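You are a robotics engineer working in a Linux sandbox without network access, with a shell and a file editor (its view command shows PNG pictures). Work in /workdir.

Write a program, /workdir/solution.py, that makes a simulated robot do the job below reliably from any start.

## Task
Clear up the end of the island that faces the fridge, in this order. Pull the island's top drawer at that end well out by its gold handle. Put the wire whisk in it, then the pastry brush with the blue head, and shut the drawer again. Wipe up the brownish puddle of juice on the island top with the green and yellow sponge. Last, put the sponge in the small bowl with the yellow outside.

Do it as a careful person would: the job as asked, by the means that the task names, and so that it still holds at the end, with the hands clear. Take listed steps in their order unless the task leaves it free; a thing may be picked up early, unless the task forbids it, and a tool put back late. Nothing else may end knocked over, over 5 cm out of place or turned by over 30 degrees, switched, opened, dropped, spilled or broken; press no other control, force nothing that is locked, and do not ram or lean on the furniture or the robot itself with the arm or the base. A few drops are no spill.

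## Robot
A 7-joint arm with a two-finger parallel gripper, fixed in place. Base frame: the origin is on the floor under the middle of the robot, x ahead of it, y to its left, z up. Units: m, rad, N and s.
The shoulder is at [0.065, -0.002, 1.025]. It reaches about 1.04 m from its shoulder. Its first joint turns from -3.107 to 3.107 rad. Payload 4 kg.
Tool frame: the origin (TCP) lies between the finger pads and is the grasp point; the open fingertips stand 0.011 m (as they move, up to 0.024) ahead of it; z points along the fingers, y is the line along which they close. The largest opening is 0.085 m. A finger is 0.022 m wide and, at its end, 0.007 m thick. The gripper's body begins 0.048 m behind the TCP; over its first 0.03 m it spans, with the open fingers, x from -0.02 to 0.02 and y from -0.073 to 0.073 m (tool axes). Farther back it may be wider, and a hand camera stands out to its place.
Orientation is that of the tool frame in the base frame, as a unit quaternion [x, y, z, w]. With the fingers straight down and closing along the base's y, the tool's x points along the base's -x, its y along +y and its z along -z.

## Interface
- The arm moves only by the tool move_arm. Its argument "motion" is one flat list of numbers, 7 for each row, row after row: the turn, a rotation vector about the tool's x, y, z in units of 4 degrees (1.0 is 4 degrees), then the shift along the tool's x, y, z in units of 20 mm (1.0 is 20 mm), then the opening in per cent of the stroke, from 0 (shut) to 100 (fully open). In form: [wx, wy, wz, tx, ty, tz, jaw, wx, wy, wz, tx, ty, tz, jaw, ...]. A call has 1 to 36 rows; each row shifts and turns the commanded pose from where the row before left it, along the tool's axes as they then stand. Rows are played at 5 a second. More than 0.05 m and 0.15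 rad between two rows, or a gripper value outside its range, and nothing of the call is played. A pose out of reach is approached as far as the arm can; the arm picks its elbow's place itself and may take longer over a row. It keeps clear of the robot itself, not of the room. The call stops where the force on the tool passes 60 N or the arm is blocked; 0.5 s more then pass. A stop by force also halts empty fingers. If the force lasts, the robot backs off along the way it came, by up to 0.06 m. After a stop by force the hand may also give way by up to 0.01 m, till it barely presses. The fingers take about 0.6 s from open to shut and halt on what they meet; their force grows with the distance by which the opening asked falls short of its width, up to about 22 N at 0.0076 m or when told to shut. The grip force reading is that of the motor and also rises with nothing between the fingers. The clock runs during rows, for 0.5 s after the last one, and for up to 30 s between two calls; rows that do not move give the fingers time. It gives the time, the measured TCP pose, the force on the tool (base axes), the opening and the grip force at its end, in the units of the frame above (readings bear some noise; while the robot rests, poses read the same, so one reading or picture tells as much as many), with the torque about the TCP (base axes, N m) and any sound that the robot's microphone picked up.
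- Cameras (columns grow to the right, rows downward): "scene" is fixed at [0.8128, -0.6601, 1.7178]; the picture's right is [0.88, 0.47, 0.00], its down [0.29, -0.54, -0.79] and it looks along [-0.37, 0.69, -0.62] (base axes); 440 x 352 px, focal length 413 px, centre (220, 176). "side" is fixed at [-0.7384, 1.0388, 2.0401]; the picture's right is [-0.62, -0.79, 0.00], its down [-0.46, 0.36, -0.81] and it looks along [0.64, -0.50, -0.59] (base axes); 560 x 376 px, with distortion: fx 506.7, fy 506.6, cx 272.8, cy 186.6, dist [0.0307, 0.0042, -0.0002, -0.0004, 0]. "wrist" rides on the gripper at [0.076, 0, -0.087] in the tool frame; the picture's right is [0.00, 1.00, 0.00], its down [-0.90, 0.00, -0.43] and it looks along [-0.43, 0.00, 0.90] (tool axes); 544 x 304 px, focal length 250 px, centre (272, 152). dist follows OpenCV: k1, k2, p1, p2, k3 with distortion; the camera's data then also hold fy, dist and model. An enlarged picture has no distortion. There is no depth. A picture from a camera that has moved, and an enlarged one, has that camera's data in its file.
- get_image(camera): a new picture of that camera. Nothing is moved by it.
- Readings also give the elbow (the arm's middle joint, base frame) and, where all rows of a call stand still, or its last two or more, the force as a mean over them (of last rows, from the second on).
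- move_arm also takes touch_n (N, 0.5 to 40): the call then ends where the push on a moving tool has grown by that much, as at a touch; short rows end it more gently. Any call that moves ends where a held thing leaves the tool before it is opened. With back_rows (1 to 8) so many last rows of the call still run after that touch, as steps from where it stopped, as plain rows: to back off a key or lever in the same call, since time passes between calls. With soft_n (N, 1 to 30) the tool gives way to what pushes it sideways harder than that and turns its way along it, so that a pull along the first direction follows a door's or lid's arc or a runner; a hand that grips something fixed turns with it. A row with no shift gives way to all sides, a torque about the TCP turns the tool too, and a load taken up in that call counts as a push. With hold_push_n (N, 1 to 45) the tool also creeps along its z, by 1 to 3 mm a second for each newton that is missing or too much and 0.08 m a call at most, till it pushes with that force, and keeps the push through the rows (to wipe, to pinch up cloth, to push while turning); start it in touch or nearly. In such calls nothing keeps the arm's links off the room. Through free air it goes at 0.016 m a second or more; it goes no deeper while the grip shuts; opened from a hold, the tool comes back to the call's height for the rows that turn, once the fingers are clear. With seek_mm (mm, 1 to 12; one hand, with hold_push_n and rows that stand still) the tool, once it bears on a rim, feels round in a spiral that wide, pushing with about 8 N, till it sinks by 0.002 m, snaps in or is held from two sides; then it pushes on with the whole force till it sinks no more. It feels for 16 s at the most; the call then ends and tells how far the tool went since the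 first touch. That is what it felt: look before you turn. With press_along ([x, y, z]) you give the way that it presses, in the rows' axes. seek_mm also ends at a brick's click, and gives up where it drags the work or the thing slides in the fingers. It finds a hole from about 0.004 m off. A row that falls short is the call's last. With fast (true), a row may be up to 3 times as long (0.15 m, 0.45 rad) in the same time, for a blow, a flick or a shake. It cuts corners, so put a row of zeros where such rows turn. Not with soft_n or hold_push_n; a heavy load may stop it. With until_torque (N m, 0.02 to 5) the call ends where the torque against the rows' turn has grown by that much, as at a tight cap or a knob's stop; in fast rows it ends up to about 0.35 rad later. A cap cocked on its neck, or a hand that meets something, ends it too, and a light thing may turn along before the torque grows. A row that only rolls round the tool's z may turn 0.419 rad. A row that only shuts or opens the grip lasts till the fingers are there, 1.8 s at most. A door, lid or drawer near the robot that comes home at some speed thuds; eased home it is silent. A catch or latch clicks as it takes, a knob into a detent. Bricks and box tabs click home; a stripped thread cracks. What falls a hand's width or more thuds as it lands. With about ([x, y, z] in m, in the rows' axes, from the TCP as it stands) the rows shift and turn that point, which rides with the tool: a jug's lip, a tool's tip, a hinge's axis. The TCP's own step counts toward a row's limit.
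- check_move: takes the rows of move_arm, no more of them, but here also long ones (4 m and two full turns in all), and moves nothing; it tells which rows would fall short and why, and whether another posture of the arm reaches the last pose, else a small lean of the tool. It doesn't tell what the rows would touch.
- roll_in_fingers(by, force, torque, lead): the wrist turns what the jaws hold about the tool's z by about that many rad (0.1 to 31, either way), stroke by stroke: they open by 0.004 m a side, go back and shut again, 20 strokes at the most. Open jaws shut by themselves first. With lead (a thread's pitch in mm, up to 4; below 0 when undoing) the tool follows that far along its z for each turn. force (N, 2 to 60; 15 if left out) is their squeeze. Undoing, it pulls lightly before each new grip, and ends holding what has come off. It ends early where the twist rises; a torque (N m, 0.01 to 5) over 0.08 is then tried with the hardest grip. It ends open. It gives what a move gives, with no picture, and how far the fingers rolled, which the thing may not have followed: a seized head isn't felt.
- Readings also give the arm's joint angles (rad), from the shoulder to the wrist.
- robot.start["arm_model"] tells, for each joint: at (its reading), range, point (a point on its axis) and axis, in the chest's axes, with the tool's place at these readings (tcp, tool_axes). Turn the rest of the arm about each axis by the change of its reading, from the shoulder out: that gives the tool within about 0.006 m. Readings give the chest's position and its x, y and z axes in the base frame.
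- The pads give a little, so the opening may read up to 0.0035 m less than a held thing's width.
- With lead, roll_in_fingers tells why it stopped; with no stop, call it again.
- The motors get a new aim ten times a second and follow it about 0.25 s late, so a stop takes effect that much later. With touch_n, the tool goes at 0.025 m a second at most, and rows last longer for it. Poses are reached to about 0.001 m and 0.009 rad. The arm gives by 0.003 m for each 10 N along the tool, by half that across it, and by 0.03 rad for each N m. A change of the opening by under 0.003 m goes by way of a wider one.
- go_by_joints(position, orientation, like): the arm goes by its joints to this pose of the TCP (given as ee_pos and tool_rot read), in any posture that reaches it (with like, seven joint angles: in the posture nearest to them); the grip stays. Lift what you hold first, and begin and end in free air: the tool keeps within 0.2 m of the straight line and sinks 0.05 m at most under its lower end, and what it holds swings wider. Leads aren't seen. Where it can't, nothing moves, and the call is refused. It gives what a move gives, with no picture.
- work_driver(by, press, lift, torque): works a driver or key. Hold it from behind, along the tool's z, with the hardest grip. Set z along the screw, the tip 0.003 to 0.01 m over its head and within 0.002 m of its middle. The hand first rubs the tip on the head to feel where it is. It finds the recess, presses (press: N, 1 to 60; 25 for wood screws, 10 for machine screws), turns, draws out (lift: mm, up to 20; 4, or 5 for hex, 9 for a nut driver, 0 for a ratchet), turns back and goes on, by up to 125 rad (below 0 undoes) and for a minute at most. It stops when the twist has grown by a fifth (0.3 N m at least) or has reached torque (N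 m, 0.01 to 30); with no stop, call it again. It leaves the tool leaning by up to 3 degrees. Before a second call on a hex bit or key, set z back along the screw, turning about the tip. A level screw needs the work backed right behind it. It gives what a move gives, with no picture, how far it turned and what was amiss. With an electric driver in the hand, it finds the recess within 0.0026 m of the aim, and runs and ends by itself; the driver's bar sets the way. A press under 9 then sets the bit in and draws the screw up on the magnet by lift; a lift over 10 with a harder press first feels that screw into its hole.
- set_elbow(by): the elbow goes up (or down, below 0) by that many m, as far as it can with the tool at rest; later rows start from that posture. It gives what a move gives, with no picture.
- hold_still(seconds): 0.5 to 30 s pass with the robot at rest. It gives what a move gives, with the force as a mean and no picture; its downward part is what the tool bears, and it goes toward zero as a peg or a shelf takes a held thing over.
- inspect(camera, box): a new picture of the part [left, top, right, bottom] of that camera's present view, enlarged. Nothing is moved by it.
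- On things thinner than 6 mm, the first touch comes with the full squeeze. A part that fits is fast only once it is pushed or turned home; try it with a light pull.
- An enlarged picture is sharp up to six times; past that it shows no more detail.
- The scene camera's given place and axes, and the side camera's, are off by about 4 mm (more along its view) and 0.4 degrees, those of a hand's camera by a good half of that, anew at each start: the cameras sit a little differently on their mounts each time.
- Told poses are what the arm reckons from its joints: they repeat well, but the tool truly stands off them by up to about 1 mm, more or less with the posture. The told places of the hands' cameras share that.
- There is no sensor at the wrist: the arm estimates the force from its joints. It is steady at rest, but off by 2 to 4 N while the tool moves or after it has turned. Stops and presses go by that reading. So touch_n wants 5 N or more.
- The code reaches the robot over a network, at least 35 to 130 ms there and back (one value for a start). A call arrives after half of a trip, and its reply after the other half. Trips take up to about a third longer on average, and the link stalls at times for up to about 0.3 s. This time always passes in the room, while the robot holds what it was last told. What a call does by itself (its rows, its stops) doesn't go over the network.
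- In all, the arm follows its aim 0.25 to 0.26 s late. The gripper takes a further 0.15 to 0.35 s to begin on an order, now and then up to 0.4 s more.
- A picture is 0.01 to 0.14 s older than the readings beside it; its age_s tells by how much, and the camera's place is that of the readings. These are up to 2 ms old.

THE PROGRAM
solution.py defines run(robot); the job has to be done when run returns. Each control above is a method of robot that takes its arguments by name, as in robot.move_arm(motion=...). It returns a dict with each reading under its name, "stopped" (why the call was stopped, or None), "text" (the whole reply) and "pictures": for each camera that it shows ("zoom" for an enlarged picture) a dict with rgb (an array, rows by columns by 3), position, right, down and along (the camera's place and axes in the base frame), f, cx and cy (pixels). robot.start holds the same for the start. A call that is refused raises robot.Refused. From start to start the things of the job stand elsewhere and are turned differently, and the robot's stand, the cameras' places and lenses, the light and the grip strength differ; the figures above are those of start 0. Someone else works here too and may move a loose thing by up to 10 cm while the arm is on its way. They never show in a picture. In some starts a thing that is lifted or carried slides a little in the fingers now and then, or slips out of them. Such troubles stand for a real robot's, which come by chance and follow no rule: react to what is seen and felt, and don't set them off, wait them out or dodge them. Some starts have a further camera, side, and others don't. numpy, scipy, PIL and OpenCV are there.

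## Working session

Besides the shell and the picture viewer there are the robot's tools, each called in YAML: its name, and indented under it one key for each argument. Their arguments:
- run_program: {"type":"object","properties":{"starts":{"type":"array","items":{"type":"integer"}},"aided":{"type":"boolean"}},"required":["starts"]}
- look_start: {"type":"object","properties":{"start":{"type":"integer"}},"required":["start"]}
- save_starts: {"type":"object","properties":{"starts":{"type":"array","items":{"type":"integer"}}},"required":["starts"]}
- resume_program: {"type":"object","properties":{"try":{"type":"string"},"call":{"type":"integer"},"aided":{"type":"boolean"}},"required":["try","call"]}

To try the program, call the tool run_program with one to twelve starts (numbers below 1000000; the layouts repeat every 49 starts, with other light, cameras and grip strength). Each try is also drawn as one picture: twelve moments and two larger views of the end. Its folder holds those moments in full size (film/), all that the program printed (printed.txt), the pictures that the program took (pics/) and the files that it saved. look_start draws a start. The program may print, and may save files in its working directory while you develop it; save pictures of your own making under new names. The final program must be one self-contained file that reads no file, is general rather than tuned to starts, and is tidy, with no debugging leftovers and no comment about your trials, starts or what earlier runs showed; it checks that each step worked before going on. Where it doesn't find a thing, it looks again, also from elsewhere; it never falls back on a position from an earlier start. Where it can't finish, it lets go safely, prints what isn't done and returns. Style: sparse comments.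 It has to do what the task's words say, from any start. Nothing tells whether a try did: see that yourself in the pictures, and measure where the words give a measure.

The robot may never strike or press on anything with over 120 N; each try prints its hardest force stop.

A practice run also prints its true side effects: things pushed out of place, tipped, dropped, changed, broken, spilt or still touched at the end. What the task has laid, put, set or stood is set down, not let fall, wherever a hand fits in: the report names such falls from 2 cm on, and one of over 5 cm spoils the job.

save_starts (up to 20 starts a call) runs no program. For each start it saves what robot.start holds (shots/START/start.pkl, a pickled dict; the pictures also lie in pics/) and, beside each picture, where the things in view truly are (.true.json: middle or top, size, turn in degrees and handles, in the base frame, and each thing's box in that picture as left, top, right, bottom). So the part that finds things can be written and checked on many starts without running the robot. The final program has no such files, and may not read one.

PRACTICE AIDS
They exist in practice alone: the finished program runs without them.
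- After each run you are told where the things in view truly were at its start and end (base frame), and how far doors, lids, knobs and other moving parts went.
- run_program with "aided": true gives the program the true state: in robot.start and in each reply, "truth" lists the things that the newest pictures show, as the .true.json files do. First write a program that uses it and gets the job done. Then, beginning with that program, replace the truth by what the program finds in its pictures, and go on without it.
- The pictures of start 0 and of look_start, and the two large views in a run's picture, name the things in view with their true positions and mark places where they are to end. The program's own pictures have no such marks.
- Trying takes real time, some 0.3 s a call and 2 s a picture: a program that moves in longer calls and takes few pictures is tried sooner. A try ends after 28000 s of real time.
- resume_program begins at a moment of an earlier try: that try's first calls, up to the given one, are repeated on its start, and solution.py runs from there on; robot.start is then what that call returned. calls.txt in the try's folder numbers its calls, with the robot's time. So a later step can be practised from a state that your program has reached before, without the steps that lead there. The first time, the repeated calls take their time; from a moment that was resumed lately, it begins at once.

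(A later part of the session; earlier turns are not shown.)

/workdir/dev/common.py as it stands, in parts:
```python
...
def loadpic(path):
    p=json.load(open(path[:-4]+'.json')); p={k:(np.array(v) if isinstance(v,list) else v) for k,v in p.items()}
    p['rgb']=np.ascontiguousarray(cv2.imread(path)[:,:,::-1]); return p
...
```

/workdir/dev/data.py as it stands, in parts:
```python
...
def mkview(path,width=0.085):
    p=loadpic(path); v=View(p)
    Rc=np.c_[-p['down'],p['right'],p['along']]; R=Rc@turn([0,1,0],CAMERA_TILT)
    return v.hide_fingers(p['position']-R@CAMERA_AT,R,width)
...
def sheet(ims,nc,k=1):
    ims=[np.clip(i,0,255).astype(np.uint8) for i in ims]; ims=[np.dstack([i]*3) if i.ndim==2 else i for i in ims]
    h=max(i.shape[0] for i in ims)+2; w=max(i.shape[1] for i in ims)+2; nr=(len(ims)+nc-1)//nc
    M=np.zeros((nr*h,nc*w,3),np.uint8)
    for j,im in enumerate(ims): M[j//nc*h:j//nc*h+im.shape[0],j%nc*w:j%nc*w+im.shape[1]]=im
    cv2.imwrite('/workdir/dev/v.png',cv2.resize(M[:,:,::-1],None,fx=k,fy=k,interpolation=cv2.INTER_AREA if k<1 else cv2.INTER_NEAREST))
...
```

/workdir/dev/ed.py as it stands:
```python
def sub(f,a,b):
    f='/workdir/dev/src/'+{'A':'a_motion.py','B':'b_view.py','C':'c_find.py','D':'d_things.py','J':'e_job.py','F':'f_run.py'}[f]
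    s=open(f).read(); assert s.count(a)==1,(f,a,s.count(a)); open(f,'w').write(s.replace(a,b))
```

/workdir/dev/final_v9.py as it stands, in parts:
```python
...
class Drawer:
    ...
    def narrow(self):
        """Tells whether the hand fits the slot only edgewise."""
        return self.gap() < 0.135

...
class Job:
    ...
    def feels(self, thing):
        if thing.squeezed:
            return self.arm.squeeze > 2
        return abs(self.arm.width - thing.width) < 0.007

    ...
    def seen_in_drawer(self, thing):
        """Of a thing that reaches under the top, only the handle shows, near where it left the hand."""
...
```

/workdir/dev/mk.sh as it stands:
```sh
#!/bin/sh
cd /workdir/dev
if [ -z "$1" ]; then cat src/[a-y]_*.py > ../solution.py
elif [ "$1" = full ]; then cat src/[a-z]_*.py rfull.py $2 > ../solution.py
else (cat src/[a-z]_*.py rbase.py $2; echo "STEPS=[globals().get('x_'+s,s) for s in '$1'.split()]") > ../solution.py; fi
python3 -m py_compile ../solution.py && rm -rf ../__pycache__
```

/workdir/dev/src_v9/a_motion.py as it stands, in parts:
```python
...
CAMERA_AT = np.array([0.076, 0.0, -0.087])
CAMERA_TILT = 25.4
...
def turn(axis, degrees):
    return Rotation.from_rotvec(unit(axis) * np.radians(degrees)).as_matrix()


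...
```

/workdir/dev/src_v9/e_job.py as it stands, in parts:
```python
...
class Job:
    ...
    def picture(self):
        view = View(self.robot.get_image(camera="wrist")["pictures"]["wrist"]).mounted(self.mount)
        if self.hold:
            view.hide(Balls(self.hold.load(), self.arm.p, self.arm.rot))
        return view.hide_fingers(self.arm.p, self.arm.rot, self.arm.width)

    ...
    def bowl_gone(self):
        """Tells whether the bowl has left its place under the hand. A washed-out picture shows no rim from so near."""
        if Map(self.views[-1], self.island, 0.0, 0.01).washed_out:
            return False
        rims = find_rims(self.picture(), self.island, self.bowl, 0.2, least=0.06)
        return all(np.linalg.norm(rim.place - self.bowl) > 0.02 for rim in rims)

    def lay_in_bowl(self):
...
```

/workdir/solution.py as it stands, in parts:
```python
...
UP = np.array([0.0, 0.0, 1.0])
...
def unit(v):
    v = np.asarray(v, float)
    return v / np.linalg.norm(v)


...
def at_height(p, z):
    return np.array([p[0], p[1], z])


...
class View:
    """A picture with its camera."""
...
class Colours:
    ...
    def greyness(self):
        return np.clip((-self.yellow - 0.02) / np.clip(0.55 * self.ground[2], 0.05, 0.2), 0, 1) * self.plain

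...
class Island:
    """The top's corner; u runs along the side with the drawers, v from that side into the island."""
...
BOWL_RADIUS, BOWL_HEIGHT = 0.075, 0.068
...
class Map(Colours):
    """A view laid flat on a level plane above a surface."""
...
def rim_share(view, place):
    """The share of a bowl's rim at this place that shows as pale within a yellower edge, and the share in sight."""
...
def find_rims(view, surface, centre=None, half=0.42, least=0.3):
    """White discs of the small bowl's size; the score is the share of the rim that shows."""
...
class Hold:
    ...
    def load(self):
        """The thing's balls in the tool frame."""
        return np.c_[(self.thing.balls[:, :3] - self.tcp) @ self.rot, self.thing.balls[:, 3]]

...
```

View /workdir/dev/v1.png

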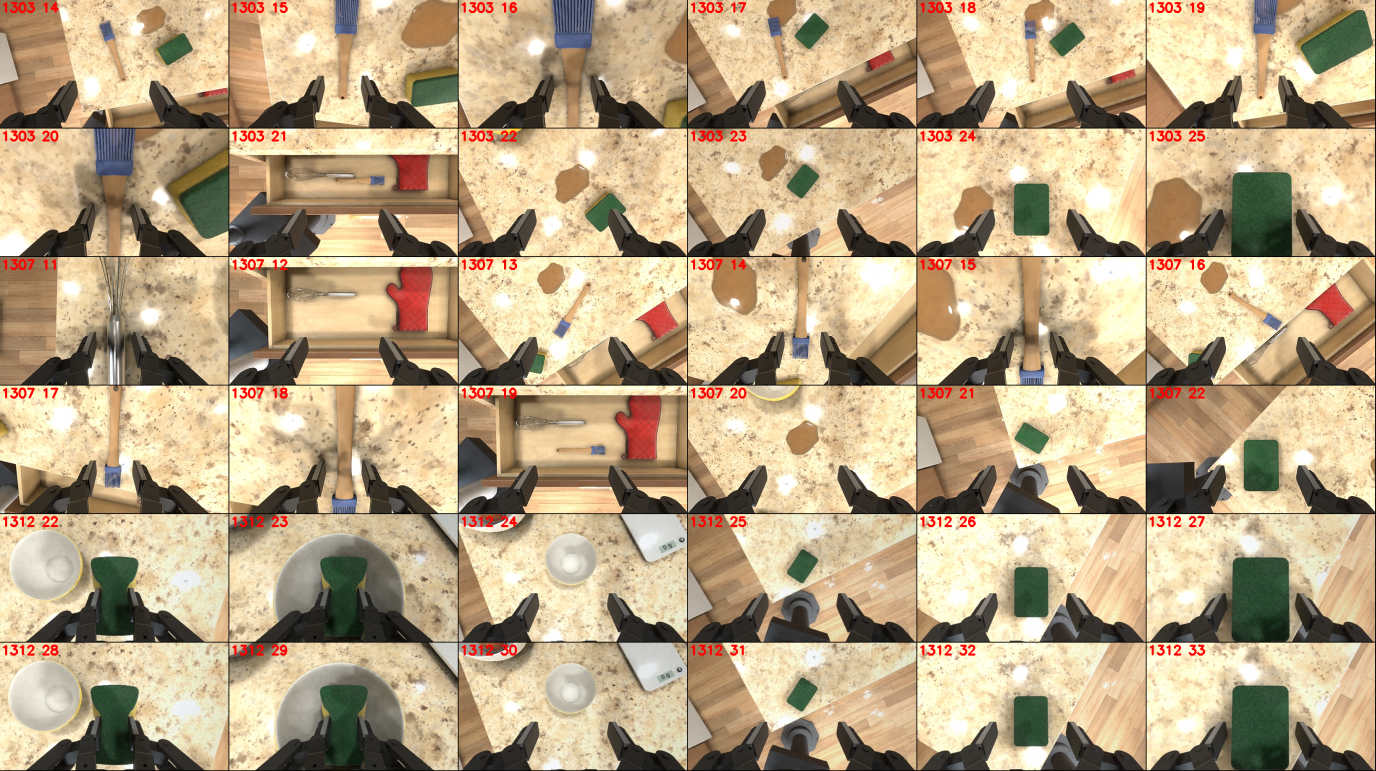

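```bash
cd /workdir; sed -n 767,803p solution.py; sed -n 1131,1137p solution.py; cd dev; head -30 data.py; cat > x18.py <<'E'
from data import *
import sys
fs=sorted(glob.glob('/workdir/runs/079_start1312/pics/*_wrist.png'))
s,T=load(1312%49); dr=T['left top drawer']; h=np.array(dr['handles'][0]); v=-unit(dr['axis']); u=np.cross(v,UP)
isl=Island(at_height(h-u*.427+v*.009,.91),u); bowl=np.array([.866,.296,.91])
for k in range(23,len(fs),6):
    view=View(loadpic(fs[k]))
    print(k,[( (r.place-bowl).round(3),round(r.score,2)) for r in find_rims(view,isl,bowl,.2,least=0.0)], round(rim_share(view,bowl),2))
E
python3 x18.py
```

```text
def yellow_outside(views, place):
    """The share of yellow round a bowl's rim at this place, in the view that shows most of it."""
    grid = Grid(place + UP * BOWL_HEIGHT, 0.2, 0.002)
    ring = np.abs(np.hypot(grid.x, grid.y) - BOWL_RADIUS) < 0.016
    samples = (view.sample(grid.points) for view in views)
    return max((Colours(rgb, seen).bright_yellow & seen)[ring].mean() for rgb, seen in samples)


def rim_share(view, place):
    """The share of a bowl's rim at this place that shows as pale within a yellower edge, and the share in sight."""
    spokes = Rotation.from_rotvec(np.outer(np.radians(np.arange(360)), UP)).apply([1, 0, 0])
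    radii = BOWL_RADIUS + np.arange(-0.013, 0.0051, 0.001)
    rgb, seen = view.sample(place + BOWL_HEIGHT * UP + spokes[:, None] * radii[:, None])
    _, red, yellow = (tone.reshape(60, 6, -1).mean(1) for tone in tones(rgb))
    seen = seen.reshape(60, -1).all(1) & (red.min(1) > -0.15)
    inside, edge = yellow[:, :7], yellow[:, 9:].max(1)
    return (seen & (edge > inside.mean(1) + 0.04 + 2 * np.ptp(inside, axis=1))).mean(), seen.mean()


def find_rims(view, surface, centre=None, half=0.42, least=0.3):
    """White discs of the small bowl's size; the score is the share of the rim that shows."""
    flat = Map(view, surface, BOWL_HEIGHT, 0.002, centre, half)
    grey = np.where(flat.seen & ~morph(flat.green, cv2.MORPH_DILATE, 5), flat.greyness(), np.nan)
    slopes = np.nan_to_num(np.gradient(blur(grey, 0.7))).astype(np.float32)
    offsets = np.mgrid[-42:43, -42:43] * 0.002
    ring = np.exp(-((np.hypot(*offsets) - BOWL_RADIUS + 0.003) / 0.003) ** 2)
    fit = surface.holds(flat.grid.points) * sum(cv2.filter2D(slope, -1, -ring * offset)
                                                for slope, offset in zip(slopes, offsets))
    for _ in range(4):
        row, column = np.unravel_index(fit.argmax(), fit.shape)
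        rim = flat.sighting([column, row, 0], 0)
        rim.score, in_sight = rim_share(view, rim.place)
        if rim.score > max(least, 0.6 * in_sight):
            yield rim
        cv2.circle(fit, (int(column), int(row)), 25, 0, -1)


    def follow_bowl(self, view):
        """Tells whether the view shows the bowl near its last place."""
        rim = None if self.bowl is None else next(find_rims(view, self.island, self.bowl, 0.2), None)
        if rim:
            self.bowl = rim.place
        return bool(rim)

from common import *
import glob,os,time
exec(''.join(open(f).read() for f in sorted(glob.glob('/workdir/dev/src/[a-y]_*.py'))))
def mkview(path,width=0.085):
    p=loadpic(path); v=View(p)
    Rc=np.c_[-p['down'],p['right'],p['along']]; R=Rc@turn([0,1,0],CAMERA_TILT)
    return v.hide_fingers(p['position']-R@CAMERA_AT,R,width)
def runs(pat='00[89]_*'):
    for d in sorted(glob.glob('/workdir/runs/'+pat)):
        if not os.path.exists(d+'/meta.pkl'): continue
        m=pickle.load(open(d+'/meta.pkl','rb')); fs=sorted(glob.glob(d+'/pics/*_wrist.png'))[1:]
        V={t[0]:mkview(f) for t,f in zip(m['pics'],fs)}
        T=m['truth']; dr=T['left top drawer']; h=np.array(dr['handles'][0]); v=-unit(dr['axis']); u=np.cross(v,UP)
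        yield d.split('start')[1],V,T,h,u,v
def sheet(ims,nc,k=1):
    ims=[np.clip(i,0,255).astype(np.uint8) for i in ims]; ims=[np.dstack([i]*3) if i.ndim==2 else i for i in ims]
    h=max(i.shape[0] for i in ims)+2; w=max(i.shape[1] for i in ims)+2; nr=(len(ims)+nc-1)//nc
    M=np.zeros((nr*h,nc*w,3),np.uint8)
    for j,im in enumerate(ims): M[j//nc*h:j//nc*h+im.shape[0],j%nc*w:j%nc*w+im.shape[1]]=im
    cv2.imwrite('/workdir/dev/v.png',cv2.resize(M[:,:,::-1],None,fx=k,fy=k,interpolation=cv2.INTER_AREA if k<1 else cv2.INTER_NEAREST))
def err(s,t,off=0.):
    if s is None: return '   --    '
    if 'yaw' in t: a=turn(UP,t['yaw'])@[1,0,0]; per=360
    else: c=np.array(t['corners']); a=unit(level(max([c[1]-c[0],c[2]-c[1]],key=np.linalg.norm))); per=180
    d=s.place-(np.array(t['centre'])+a*off); an=(np.degrees(np.arctan2(np.cross(a,s.axis)[2],a@s.axis))+per/2)%per-per/2
    return f"{d@a*1e3:3.0f}{d@np.cross(UP,a)*1e3:3.0f}"+('   ' if 'bowl' in t['name'] else f"{an:4.0f}")+f"({s.score:.2f})"
def cal():
    for (n,V,T,h,u,v),(m,c,uu) in zip(runs(),pickle.load(open('/workdir/dev/cal.pkl','rb'))):
        yield n,{k:x.mounted(m) for k,x in V.items()},T,Island(c,uu)
def pics(d):Traceback (most recent call last):
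  File "/workdir/dev/x18.py", line 8, in <module>
    print(k,[( (r.place-bowl).round(3),round(r.score,2)) for r in find_rims(view,isl,bowl,.2,least=0.0)], round(rim_share(view,bowl),2))
                                                                                                          ~~~~~^^^^^^^^^^^^^^^^^^^^^^^^
TypeError: type tuple doesn't define __round__ method
```

```bash
cd /workdir/dev; cat > x18.py <<'E'
from data import *
import sys
def inbowl():
    for d in sorted(glob.glob('/workdir/runs/0[5-9]*_start*')):
        n=int(d.split('start')[1]); fs=sorted(glob.glob(d+'/pics/*_wrist.png'))
        if len(fs)<12: continue
        s,T=load(n%49); dr=T['left top drawer']; h=np.array(dr['handles'][0]); v=-unit(dr['axis']); u=np.cross(v,UP)
        if 'cereal bowl' not in T: continue
        isl=Island(at_height(h-u*.427+v*.009,.91),u); bowl=at_height(np.array(T['cereal bowl']['centre']),.91)
        for k,f in enumerate(fs):
            j=json.load(open(f[:-3]+'json')); 
            Rc=np.c_[-np.array(j['down']),j['right'],j['along']]; R=Rc@turn([0,1,0],CAMERA_TILT); p=np.array(j['position'])-R@CAMERA_AT
            if np.linalg.norm((p-bowl)[:2])<.025 and p[2]<1.0: yield d[14:17],n,k,f,isl,bowl,p,R
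if __name__=='__main__':
    D=list(inbowl()); pickle.dump([(a,n,k,f,(i.corner,i.u),b,p,R) for a,n,k,f,i,b,p,R in D],open('inbowl.pkl','wb')); print(len(D)); sc=[]
    for a,n,k,f,isl,bowl,p,R in D:
        view=mkview(f,0.034); rims=[r for r in find_rims(view,isl,bowl,.2,least=0.06) if np.linalg.norm(r.place-bowl)<.02]
        if not rims: print(a,n,k,np.round(rim_share(view,bowl),2))
        else: sc.append(np.divide(*rim_share(view,rims[0].place)))
    print(np.percentile(sc,[0,2,5,10,25,50]).round(2))
E
grep -q "import.*json" common.py || sed -i '1a import json' x18.py; python3 x18.py
```

```text
188
062 1209 63 [0.   0.55]
062 1209 72 [0.12 0.57]
062 1209 79 [0.02 0.55]
062 1209 87 [0.02 0.57]
062 1209 95 [0.07 0.55]
062 1209 101 [0.02 0.57]
062 1209 107 [0.03 0.57]
062 1209 115 [0.05 0.57]
066 1222 24 [0.   0.52]
079 1312 23 [0.  0.6]
079 1312 29 [0.   0.58]
079 1312 35 [0.02 0.6 ]
079 1312 41 [0.  0.6]
079 1312 47 [0.  0.6]
079 1312 53 [0.  0.6]
[0.78 0.85 0.91 0.94 1.   1.  ]
```

```bash
cd /workdir/dev; cat > x19.py <<'E'
from data import *
D=pickle.load(open('inbowl.pkl','rb')); ims=[]
for a,n,k,f,(c,u),bowl,p,R in D:
    if (n,k) in ((1312,23),(1209,63)):
        isl=Island(c,u); view=mkview(f,.034); flat=Map(view,isl,BOWL_HEIGHT,.002,bowl,.2)
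        best=max(((rim_share(view,bowl+[x,y,0])[0],x,y) for x in np.arange(-.012,.0121,.002) for y in np.arange(-.012,.0121,.002)))
        print(n,flat.ground.round(2),flat.washed_out,np.round(best,3))
        ims+=[view.rgb,cv2.resize(np.where(flat.seen,flat.greyness(),0)*200,(304,304))]
sheet(ims,4,0.6)
E
python3 x19.py; sed -n 438,456p ../solution.py; sed -n 612,622p ../solution.py
```

```text
class Colours:
    """A picture's tones, measured against those of its ground."""

    def __init__(self, rgb, ground=True):
        own = tones(rgb)
        ground = ground & (own[1] > -0.2)
        self.ground = [np.median(tone[ground]) if ground.any() else 0 for tone in own]
        self.washed_out = self.ground[0] > np.log(WHITE) and self.ground[1] + self.ground[2] < 0.18
        if self.washed_out:
            self.ground[2] = max(self.ground[2], STONE_YELLOW)
        self.light, self.red, self.yellow = (tone - usual for tone, usual in zip(own, self.ground))
        self.green = (self.red < -0.24) & (self.yellow > -0.12)
        self.blue = (blur(self.yellow, 0.8) < -0.3) & (self.red < -0.04) & (self.light > -1.5)
        self.bright_yellow = (self.yellow > 0.45) & (np.abs(self.red - 0.04) < 0.2) & (self.light > -1.1)
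        self.plain = ~morph(self.blue | self.green, cv2.MORPH_DILATE, 5)

    def greyness(self):
        return np.clip((-self.yellow - 0.02) / np.clip(0.55 * self.ground[2], 0.05, 0.2), 0, 1) * self.plain

class Map(Colours):
    """A view laid flat on a level plane above a surface."""

    def __init__(self, view, surface, height, step, centre=None, half=0.42):
        centre = surface.point(0.36, 0.34) if centre is None else centre
        self.surface = surface
        self.grid = Grid(at_height(centre, surface.top + height), half, step, surface.u)
        self.rgb, self.seen = view.sample(self.grid.points)
        self.on_top = self.seen & surface.holds(self.grid.points)
        super().__init__(self.rgb, self.on_top)
Traceback (most recent call last):
  File "/workdir/dev/x19.py", line 7, in <module>
    print(n,flat.ground.round(2),flat.washed_out,np.round(best,3))
            ^^^^^^^^^^^^^^^^^
AttributeError: 'list' object has no attribute 'round'. Did you mean: 'count'?
```

View /workdir/dev/v.png

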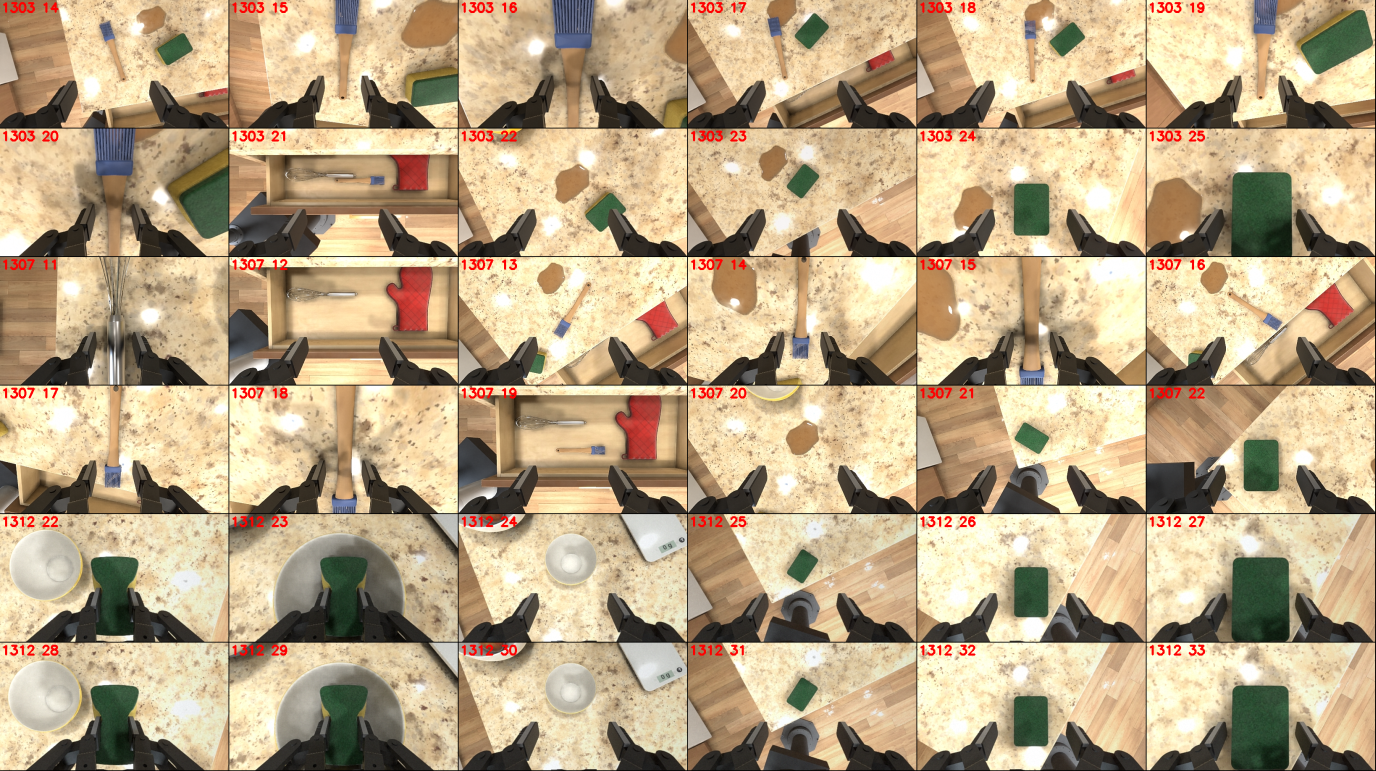

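```bash
cd /workdir/dev; cat > x19.py <<'E'
from data import *
D=pickle.load(open('inbowl.pkl','rb')); ims=[]; pos=[]; neg=[]
def share(view,bowl):
    return max((lambda s:s[0]/max(s[1],.1))(rim_share(view,bowl+[x,y,0])) for x,y in itertools.product(np.linspace(-.012,.012,9),repeat=2))
for a,n,k,f,(c,u),bowl,p,R in D:
    isl=Island(c,u); view=mkview(f,.034)
    t=time.time(); s=share(view,bowl); t=time.time()-t; pos.append(s)
    if s<.8 or n in (1312,1209): print(a,n,k,round(s,2),end=' | ')
    neg.append(share(view,bowl+turn(UP,n*77)@[.035,0,0]))
    if (n,k) in ((1312,23),(1209,63)):
        flat=Map(view,isl,BOWL_HEIGHT,.002,bowl,.2); print(np.round(flat.ground,2),flat.washed_out)
        ims+=[view.rgb,cv2.resize(np.where(flat.seen,flat.greyness(),0)*200,(304,304))]
print('\n',t,np.percentile(pos,[5,10,50]).round(2),np.percentile(neg,[50,90,100]).round(2))
sheet(ims,4,0.5)
E
python3 x19.py
```

```text
062 1209 63 0.09 | [5.57 0.   0.12] True
062 1209 72 0.48 | 062 1209 79 0.08 | 062 1209 87 0.24 | 062 1209 95 0.26 | 062 1209 101 0.11 | 062 1209 107 0.13 | 062 1209 115 0.28 | 066 1222 24 0.06 | 079 1312 23 0.75 | [5.24 0.08 0.19] False
079 1312 29 0.78 | 079 1312 35 0.78 | 079 1312 41 0.74 | 079 1312 47 0.75 | 079 1312 53 0.72 | 
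 0.21084833145141602 [0.72 0.94 1.  ] [0.29 0.38 0.56]
```

```bash
cd /workdir/dev; cat ed.py; grep -n "least=0.06\|least=0.3\|max(least" src/*.py | cut -c1-60; python3 - <<'E'
from ed import sub
import glob
def anywhere(old,new):
    fs=[f for f in glob.glob('/workdir/dev/src/[a-y]_*.py') if old in open(f).read()]
    assert len(fs)==1,(old,fs); s=open(fs[0]).read(); assert s.count(old)==1; open(fs[0],'w').write(s.replace(old,new))
anywhere('''        rims = find_rims(self.picture(), self.island, self.bowl, 0.2, least=0.06)
        return all(np.linalg.norm(rim.place - self.bowl) > 0.02 for rim in rims)
''','''        view, shifts = self.picture(), itertools.product(np.linspace(-0.012, 0.012, 9), repeat=2)
        shares = (rim_share(view, self.bowl + [x, y, 0]) for x, y in shifts)
        return not any(shown > max(0.06, 0.55 * in_sight) for shown, in_sight in shares)
''')
anywhere('def find_rims(view, surface, centre=None, half=0.42, least=0.3):','def find_rims(view, surface, centre=None, half=0.42):')
anywhere('max(least, 0.6 * in_sight)','max(0.3, 0.6 * in_sight)')
E
grep -n "find_rims" src/[a-y]*.py | cut -c1-170; ./mk.sh full
```

```text
def sub(f,a,b):
    f='/workdir/dev/src/'+{'A':'a_motion.py','B':'b_view.py','C':'c_find.py','D':'d_things.py','J':'e_job.py','F':'f_run.py'}[f]
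    s=open(f).read(); assert s.count(a)==1,(f,a,s.count(a)); open(f,'w').write(s.replace(a,b))
src/c_find.py:192:def find_rims(view, surface, centre=None, 
src/c_find.py:205:        if rim.score > max(least, 0.6 * in
src/e_job.py:551:        rims = find_rims(self.picture(), se
src/c_find.py:192:def find_rims(view, surface, centre=None, half=0.42):
src/e_job.py:71:        rim = None if self.bowl is None else next(find_rims(view, self.island, self.bowl, 0.2), None)
src/e_job.py:90:        return next((rim.place for rim in find_rims(view, self.island)
```

run_program:
  starts: [1308,1312,1281,1267]

```text
start 1308: the program ran to its end; ended at 322 s after 148 calls; force stops 0; side effects: none; picture: runs/080_start1308/film.png
truly, at the start (base frame, m): left top drawer middle [0.318, 0.604, 0.766], slid to 0.0 (shut 0.0, open 0.46); whisk middle [0.029, 0.831, 0.937], turned 0.0 degrees; pastry brush middle [0.044, 0.432, 0.916], turned 170.0 degrees; sponge middle [0.065, 0.563, 0.926]; cereal bowl middle [0.277, 0.83, 0.944], turned 166.0 degrees
truly, at the end (base frame, m): left top drawer middle [0.318, 0.604, 0.766], slid to 0.0 (shut 0.0, open 0.46); whisk middle [0.252, 0.559, 0.763], turned 3.0 degrees; pastry brush middle [0.248, 0.502, 0.748], turned 180.0 degrees; sponge middle [0.278, 0.833, 0.951]; cereal bowl middle [0.277, 0.83, 0.944], turned 166.0 degrees; lemon middle [0.4, 0.97, 0.938], turned 0.0 degrees; kitchen scale middle [0.52, 0.82, 0.919], turned 0.0 degrees; kitchen scale tare button middle [0.575, 0.734, 0.929], slid to -0.0 (shut 0.0, open 0.002); water jug middle [0.32, 1.1, 1.015], turned -60.0 degrees; serving bowl middle [0.07, 1.1, 0.96], turned 0.0 degrees
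truly, parts that move: left top drawer slides from 0 (shut) to 460 (open) mm: 0 at the start, 0 to 182.5 on the way, 0 at the end; right pantry door turns from 0 (shut) to 105 (open) degrees: 0 at the start, 0 to 0 on the way, 0 at the end; left pantry door turns from 0 (shut) to 95 (open) degrees: 0 at the start, 0 to 0 on the way, 0 at the end; kitchen scale tare button slides from 0 (shut) to 2 (open) mm: -0 at the start, -0 to -0 on the way, -0 at the end; dial turns from 0 (shut) to 355 (open) degrees: 0 at the start, 0 to 0 on the way, 0 at the end
24 26 25 29 10 23 11 All done.

start 1312: the program ran to its end; ended at 300 s after 125 calls; force stops 0; side effects: none; picture: runs/080_start1312/film.png
truly, at the start (base frame, m): left top drawer middle [0.793, 0.061, 0.766], slid to 0.0 (shut 0.0, open 0.46); whisk middle [0.7, 0.46, 0.937], turned 45.0 degrees; pastry brush middle [0.435, 0.26, 0.916], turned 42.0 degrees; sponge middle [0.495, 0.146, 0.926]; cereal bowl middle [0.866, 0.296, 0.944], turned 29.0 degrees
truly, at the end (base frame, m): left top drawer middle [0.793, 0.061, 0.766], slid to 0.0 (shut 0.0, open 0.46); whisk middle [0.666, 0.201, 0.769], turned 134.0 degrees; pastry brush middle [0.677, 0.038, 0.748], turned -45.0 degrees; sponge middle [0.871, 0.3, 0.951]; cereal bowl middle [0.866, 0.296, 0.944], turned 29.0 degrees; lemon middle [1.11, 0.262, 0.938], turned -45.0 degrees; apple middle [0.939, 0.604, 0.955], turned -45.0 degrees; serving bowl middle [0.969, 0.587, 0.96], turned -45.0 degrees; water jug middle [1.146, 0.41, 1.015], turned -105.0 degrees; kitchen scale middle [1.089, 0.071, 0.919], turned -45.0 degrees; orange middle [1.007, 0.579, 0.956], turned -6.0 degrees
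truly, parts that move: left top drawer slides from 0 (shut) to 460 (open) mm: 0 at the start, 0 to 294.7 on the way, 0 at the end; kitchen scale tare button slides from 0 (shut) to 2 (open) mm: -0 at the start, -0 to -0 on the way, -0 at the end; left pantry door turns from 0 (shut) to 95 (open) degrees: 0 at the start, 0 to 0 on the way, 0 at the end; right pantry door turns from 0 (shut) to 105 (open) degrees: 0 at the start, 0 to 0 on the way, 0 at the end
23 19 19 21 12 20 11 All done.

start 1281: the program ran to its end; ended at 284 s after 129 calls; force stops 0; side effects: none; picture: runs/080_start1281/film.png
truly, at the start (base frame, m): left top drawer middle [0.518, 0.604, 0.766], slid to 0.0 (shut 0.0, open 0.46); whisk middle [0.17, 0.82, 0.937], turned 90.0 degrees; pastry brush middle [0.172, 0.464, 0.916], turned -27.0 degrees; sponge middle [0.276, 0.6, 0.926]; cereal bowl middle [0.312, 0.86, 0.944], turned 97.0 degrees
truly, at the end (base frame, m): left top drawer middle [0.518, 0.604, 0.766], slid to 0.0 (shut 0.0, open 0.46); whisk middle [0.331, 0.527, 0.769], turned 180.0 degrees; pastry brush middle [0.486, 0.503, 0.748], turned 0.0 degrees; sponge middle [0.314, 0.866, 0.951]; cereal bowl middle [0.312, 0.86, 0.944], turned 97.0 degrees; apple middle [0.237, 1.091, 0.955], turned 0.0 degrees; serving bowl middle [0.27, 1.1, 0.96], turned 0.0 degrees; orange middle [0.303, 1.121, 0.956], turned 39.0 degrees
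truly, parts that move: left top drawer slides from 0 (shut) to 460 (open) mm: 0 at the start, 0 to 182.5 on the way, 0 at the end; kitchen scale tare button slides from 0 (shut) to 2 (open) mm: -0 at the start, -0 to -0 on the way, -0 at the end; left pantry door turns from 0 (shut) to 95 (open) degrees: 0 at the start, 0 to 0 on the way, 0 at the end; right pantry door turns from 0 (shut) to 105 (open) degrees: 0 at the start, 0 to 0 on the way, 0 at the end
25 20 21 21 11 20 11 All done.

start 1267: the program ran to its end; ended at 375 s after 159 calls; force stops 0; side effects: none; picture: runs/080_start1267/film.png
truly, at the start (base frame, m): left top drawer middle [0.718, 0.554, 0.766], slid to 0.0 (shut 0.0, open 0.46); whisk middle [0.37, 0.77, 0.937], turned 90.0 degrees; pastry brush middle [0.66, 0.436, 0.916], turned 31.0 degrees; sponge middle [0.376, 0.551, 0.926]; cereal bowl middle [0.623, 0.793, 0.944], turned 81.0 degrees
truly, at the end (base frame, m): left top drawer middle [0.718, 0.554, 0.766], slid to -0.0 (shut 0.0, open 0.46); whisk middle [0.616, 0.662, 0.767], turned 3.0 degrees; pastry brush middle [0.528, 0.474, 0.747], turned 177.0 degrees; sponge middle [0.63, 0.802, 0.953]; cereal bowl middle [0.623, 0.793, 0.944], turned 80.0 degrees; lemon middle [0.8, 0.92, 0.938], turned 0.0 degrees; apple middle [0.437, 1.041, 0.955], turned 1.0 degrees; serving bowl middle [0.47, 1.05, 0.96], turned 0.0 degrees; orange middle [0.503, 1.071, 0.956], turned 39.0 degrees; water jug middle [0.72, 1.05, 1.015], turned -60.0 degrees; kitchen scale middle [0.92, 0.77, 0.919], turned 0.0 degrees
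truly, parts that move: left top drawer slides from 0 (shut) to 460 (open) mm: 0 at the start, 0 to 397 on the way, -0 at the end; left pantry door turns from 0 (shut) to 95 (open) degrees: 0 at the start, 0 to 0 on the way, 0 at the end; right pantry door turns from 0 (shut) to 105 (open) degrees: 0 at the start, 0 to 0 on the way, 0 at the end; kitchen scale tare button slides from 0 (shut) to 2 (open) mm: -0 at the start, -0 to -0 on the way, -0 at the end; dial turns from 0 (shut) to 355 (open) degrees: 0 at the start, 0 to 0 on the way, 0 at the end
25 21 35 Trying again: the arm finds no way there.
Trying again: the brush slipped out.
33 13 21 11 All done.
```

```bash
cd /workdir; cat > solution.py <<'E'
def run(robot):
    print([l for l in robot.start["text"].split("\n") if l[:5] in ("ee_po", "ft_fo", "stopp", "gripp", "tool_")])
    r = robot.get_image(camera="wrist")
    print([e for e in r["truth"] if e["name"] in ("whisk", "pastry brush")])
    robot.get_image(camera="scene")
E
```

```text
(no output)
```

resume_program:
  try: "079_start1308"
  call: 87
  aided: true

```text
start 1308: the program ran to its end; ended at 208 s after 2 calls; force stops 0; side effects: whisk is still touched; pastry brush is still touched; sponge was laid on the spill, not wiped over it; picture: runs/081_start1308/film.png
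truly, at the start (base frame, m): left top drawer middle [0.318, 0.604, 0.766], slid to 0.0 (shut 0.0, open 0.46); whisk middle [0.029, 0.831, 0.937], turned 0.0 degrees; pastry brush middle [0.044, 0.432, 0.916], turned 170.0 degrees; sponge middle [0.065, 0.563, 0.926]; cereal bowl middle [0.277, 0.83, 0.944], turned 166.0 degrees
truly, at the end (base frame, m): left top drawer middle [0.318, 0.422, 0.766], slid to 0.1823 (shut 0.0, open 0.46); whisk middle [0.257, 0.327, 0.767], turned -3.0 degrees; pastry brush middle [0.143, 0.313, 0.77], turned 179.0 degrees; sponge middle [0.065, 0.563, 0.926]; cereal bowl middle [0.277, 0.83, 0.944], turned 166.0 degrees; oven glove middle [0.488, 0.437, 0.756], turned 90.0 degrees
truly, parts that move: left top drawer slides from 0 (shut) to 460 (open) mm: 0 at the start, 0 to 182.5 on the way, 182.3 at the end; right pantry door turns from 0 (shut) to 105 (open) degrees: 0 at the start, 0 to 0 on the way, 0 at the end; left pantry door turns from 0 (shut) to 95 (open) degrees: 0 at the start, 0 to 0 on the way, 0 at the end; kitchen scale tare button slides from 0 (shut) to 2 (open) mm: -0 at the start, -0 to -0 on the way, -0 at the end
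['ee_pos: [0.1433, 0.3131, 0.788]', 'tool_rot: [0.004, 1.0, -0.001, 0.0]', 'ft_force: [-0.7, -0.1, 2.0]', 'gripper_width: 0.0203', "stopped in row 36: the force on the tool changed by as much as was asked; the commanded pose now lies on the row's line, as far along as the tool got"]
[{'name': 'whisk', 'centre': [0.257, 0.327, 0.767], 'size': [0.289, 0.056, 0.053], 'yaw': -3.0, 'tilt': 41, 'foot_top_z': [0.724, 0.809], 'handles': [[0.177, 0.321, 0.756]]}, {'name': 'pastry brush', 'centre': [0.143, 0.313, 0.77], 'size': [0.206, 0.036, 0.011], 'yaw': 179.0, 'tilt': 3, 'foot_top_z': [0.758, 0.781], 'handles': [[0.181, 0.313, 0.771]]}]
```

```bash
cd /workdir/dev; ./mk.sh; python3 - <<'E'
from data import *
d=sorted(glob.glob('/workdir/runs/081*'))[0]
fs=sorted(glob.glob('/workdir/runs/079_start1308/pics/*_wrist.png'))
sheet([loadpic(f)['rgb'] for f in sorted(glob.glob(d+'/pics/*.png'))[-2:]+[fs[12]]],3,0.7)
E
grep -n "slipped" -B3 ../runs/080_start1267/log.txt | cut -c1-260 | head -8; grep -A14 "slipped" ../runs/080_start1267/log.txt | grep ">" | cut -c1-120
```

```text
169-#108 266.4 move 1  [0.5481, 0.0601, 0.964] F [-0.5, 1.4, -4.4] w 0.02 21.9 q [-0.18  0.55 -0.48  1.46  0.26  1.2   2.81]  
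170-#109 271.3 move 36 {'touch_n': 7} [0.5485, 0.0601, 0.8687] F [1.4, -1.8, -0.4] w 0.0 17.9 q [-0.14  0.66 -0.42  1.6   0.31  0.95  2.76]  stopped in row 22: the held thing left the tool; the commanded pose is now the measured one
171-#110 272.9 move 5  [0.5465, 0.0596, 0.9641] F [0.8, -2.1, 0.5] w 0.0 18.0 q [-0.17  0.55 -0.47  1.46  0.26  1.2   2.8 ]  
172:   !! Trouble the brush slipped out
   > rank (22, 0.18) 0.1s
   > in drawer brush (array([0.5318, 0.0768, 0.7412]), array([-0.9995,  0.0307, -0.    ]), 1.16)
   > rank (12, 0.63) 0.1s
```

View /workdir/dev/v.png

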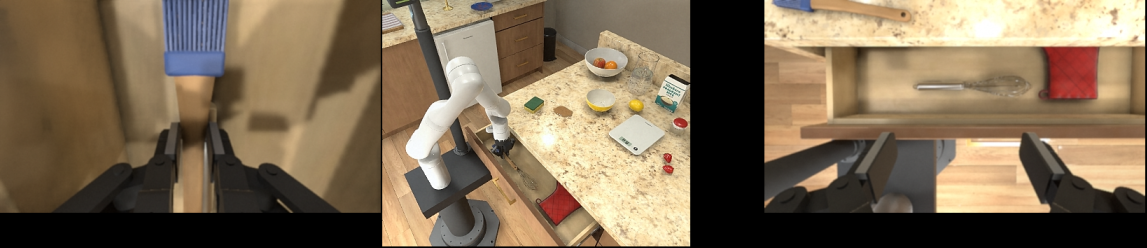

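```bash
cd /workdir/dev; python3 - <<'E'
from ed import sub
sub('J','''        if self.feels(thing) and arm.p[2] < down[2] + 0.018:
''','''        if self.feels(thing) and arm.p[2] < down[2] + (0.018 if self.drawer.narrow() else 0.03):
''')
sub('J','''self.drawer.narrow() and self.seen_in_drawer(thing):
            return
''','''self.drawer.narrow() and self.seen_in_drawer(thing):
            print(f"The {thing.name} already lies in the drawer.")
            return
''')
E
./mk.sh; cp ../solution.py final_v10.py; cp -r src src_v10; diff final_v9.py final_v10.py | grep -c '^>'; md5sum ../solution.py; awk 'length>120' ../solution.py | wc -l; grep -n "open(\|truth\|log(" ../solution.py | cut -c1-100
```

```text
7
c6be214042de7feb0cfdb7b09857c0ef  ../solution.py
0
423:    r, g, b = np.moveaxis(np.log(np.asarray(rgb, np.float32) + 8), -1, 0)
445:        self.washed_out = self.ground[0] > np.log(WHITE) and self.ground[1] + self.ground[2] < 0
465:        lost = max(0, 0.12 - self.ground[1]) * (self.ground[0] + self.ground[1] > np.log(255))
```

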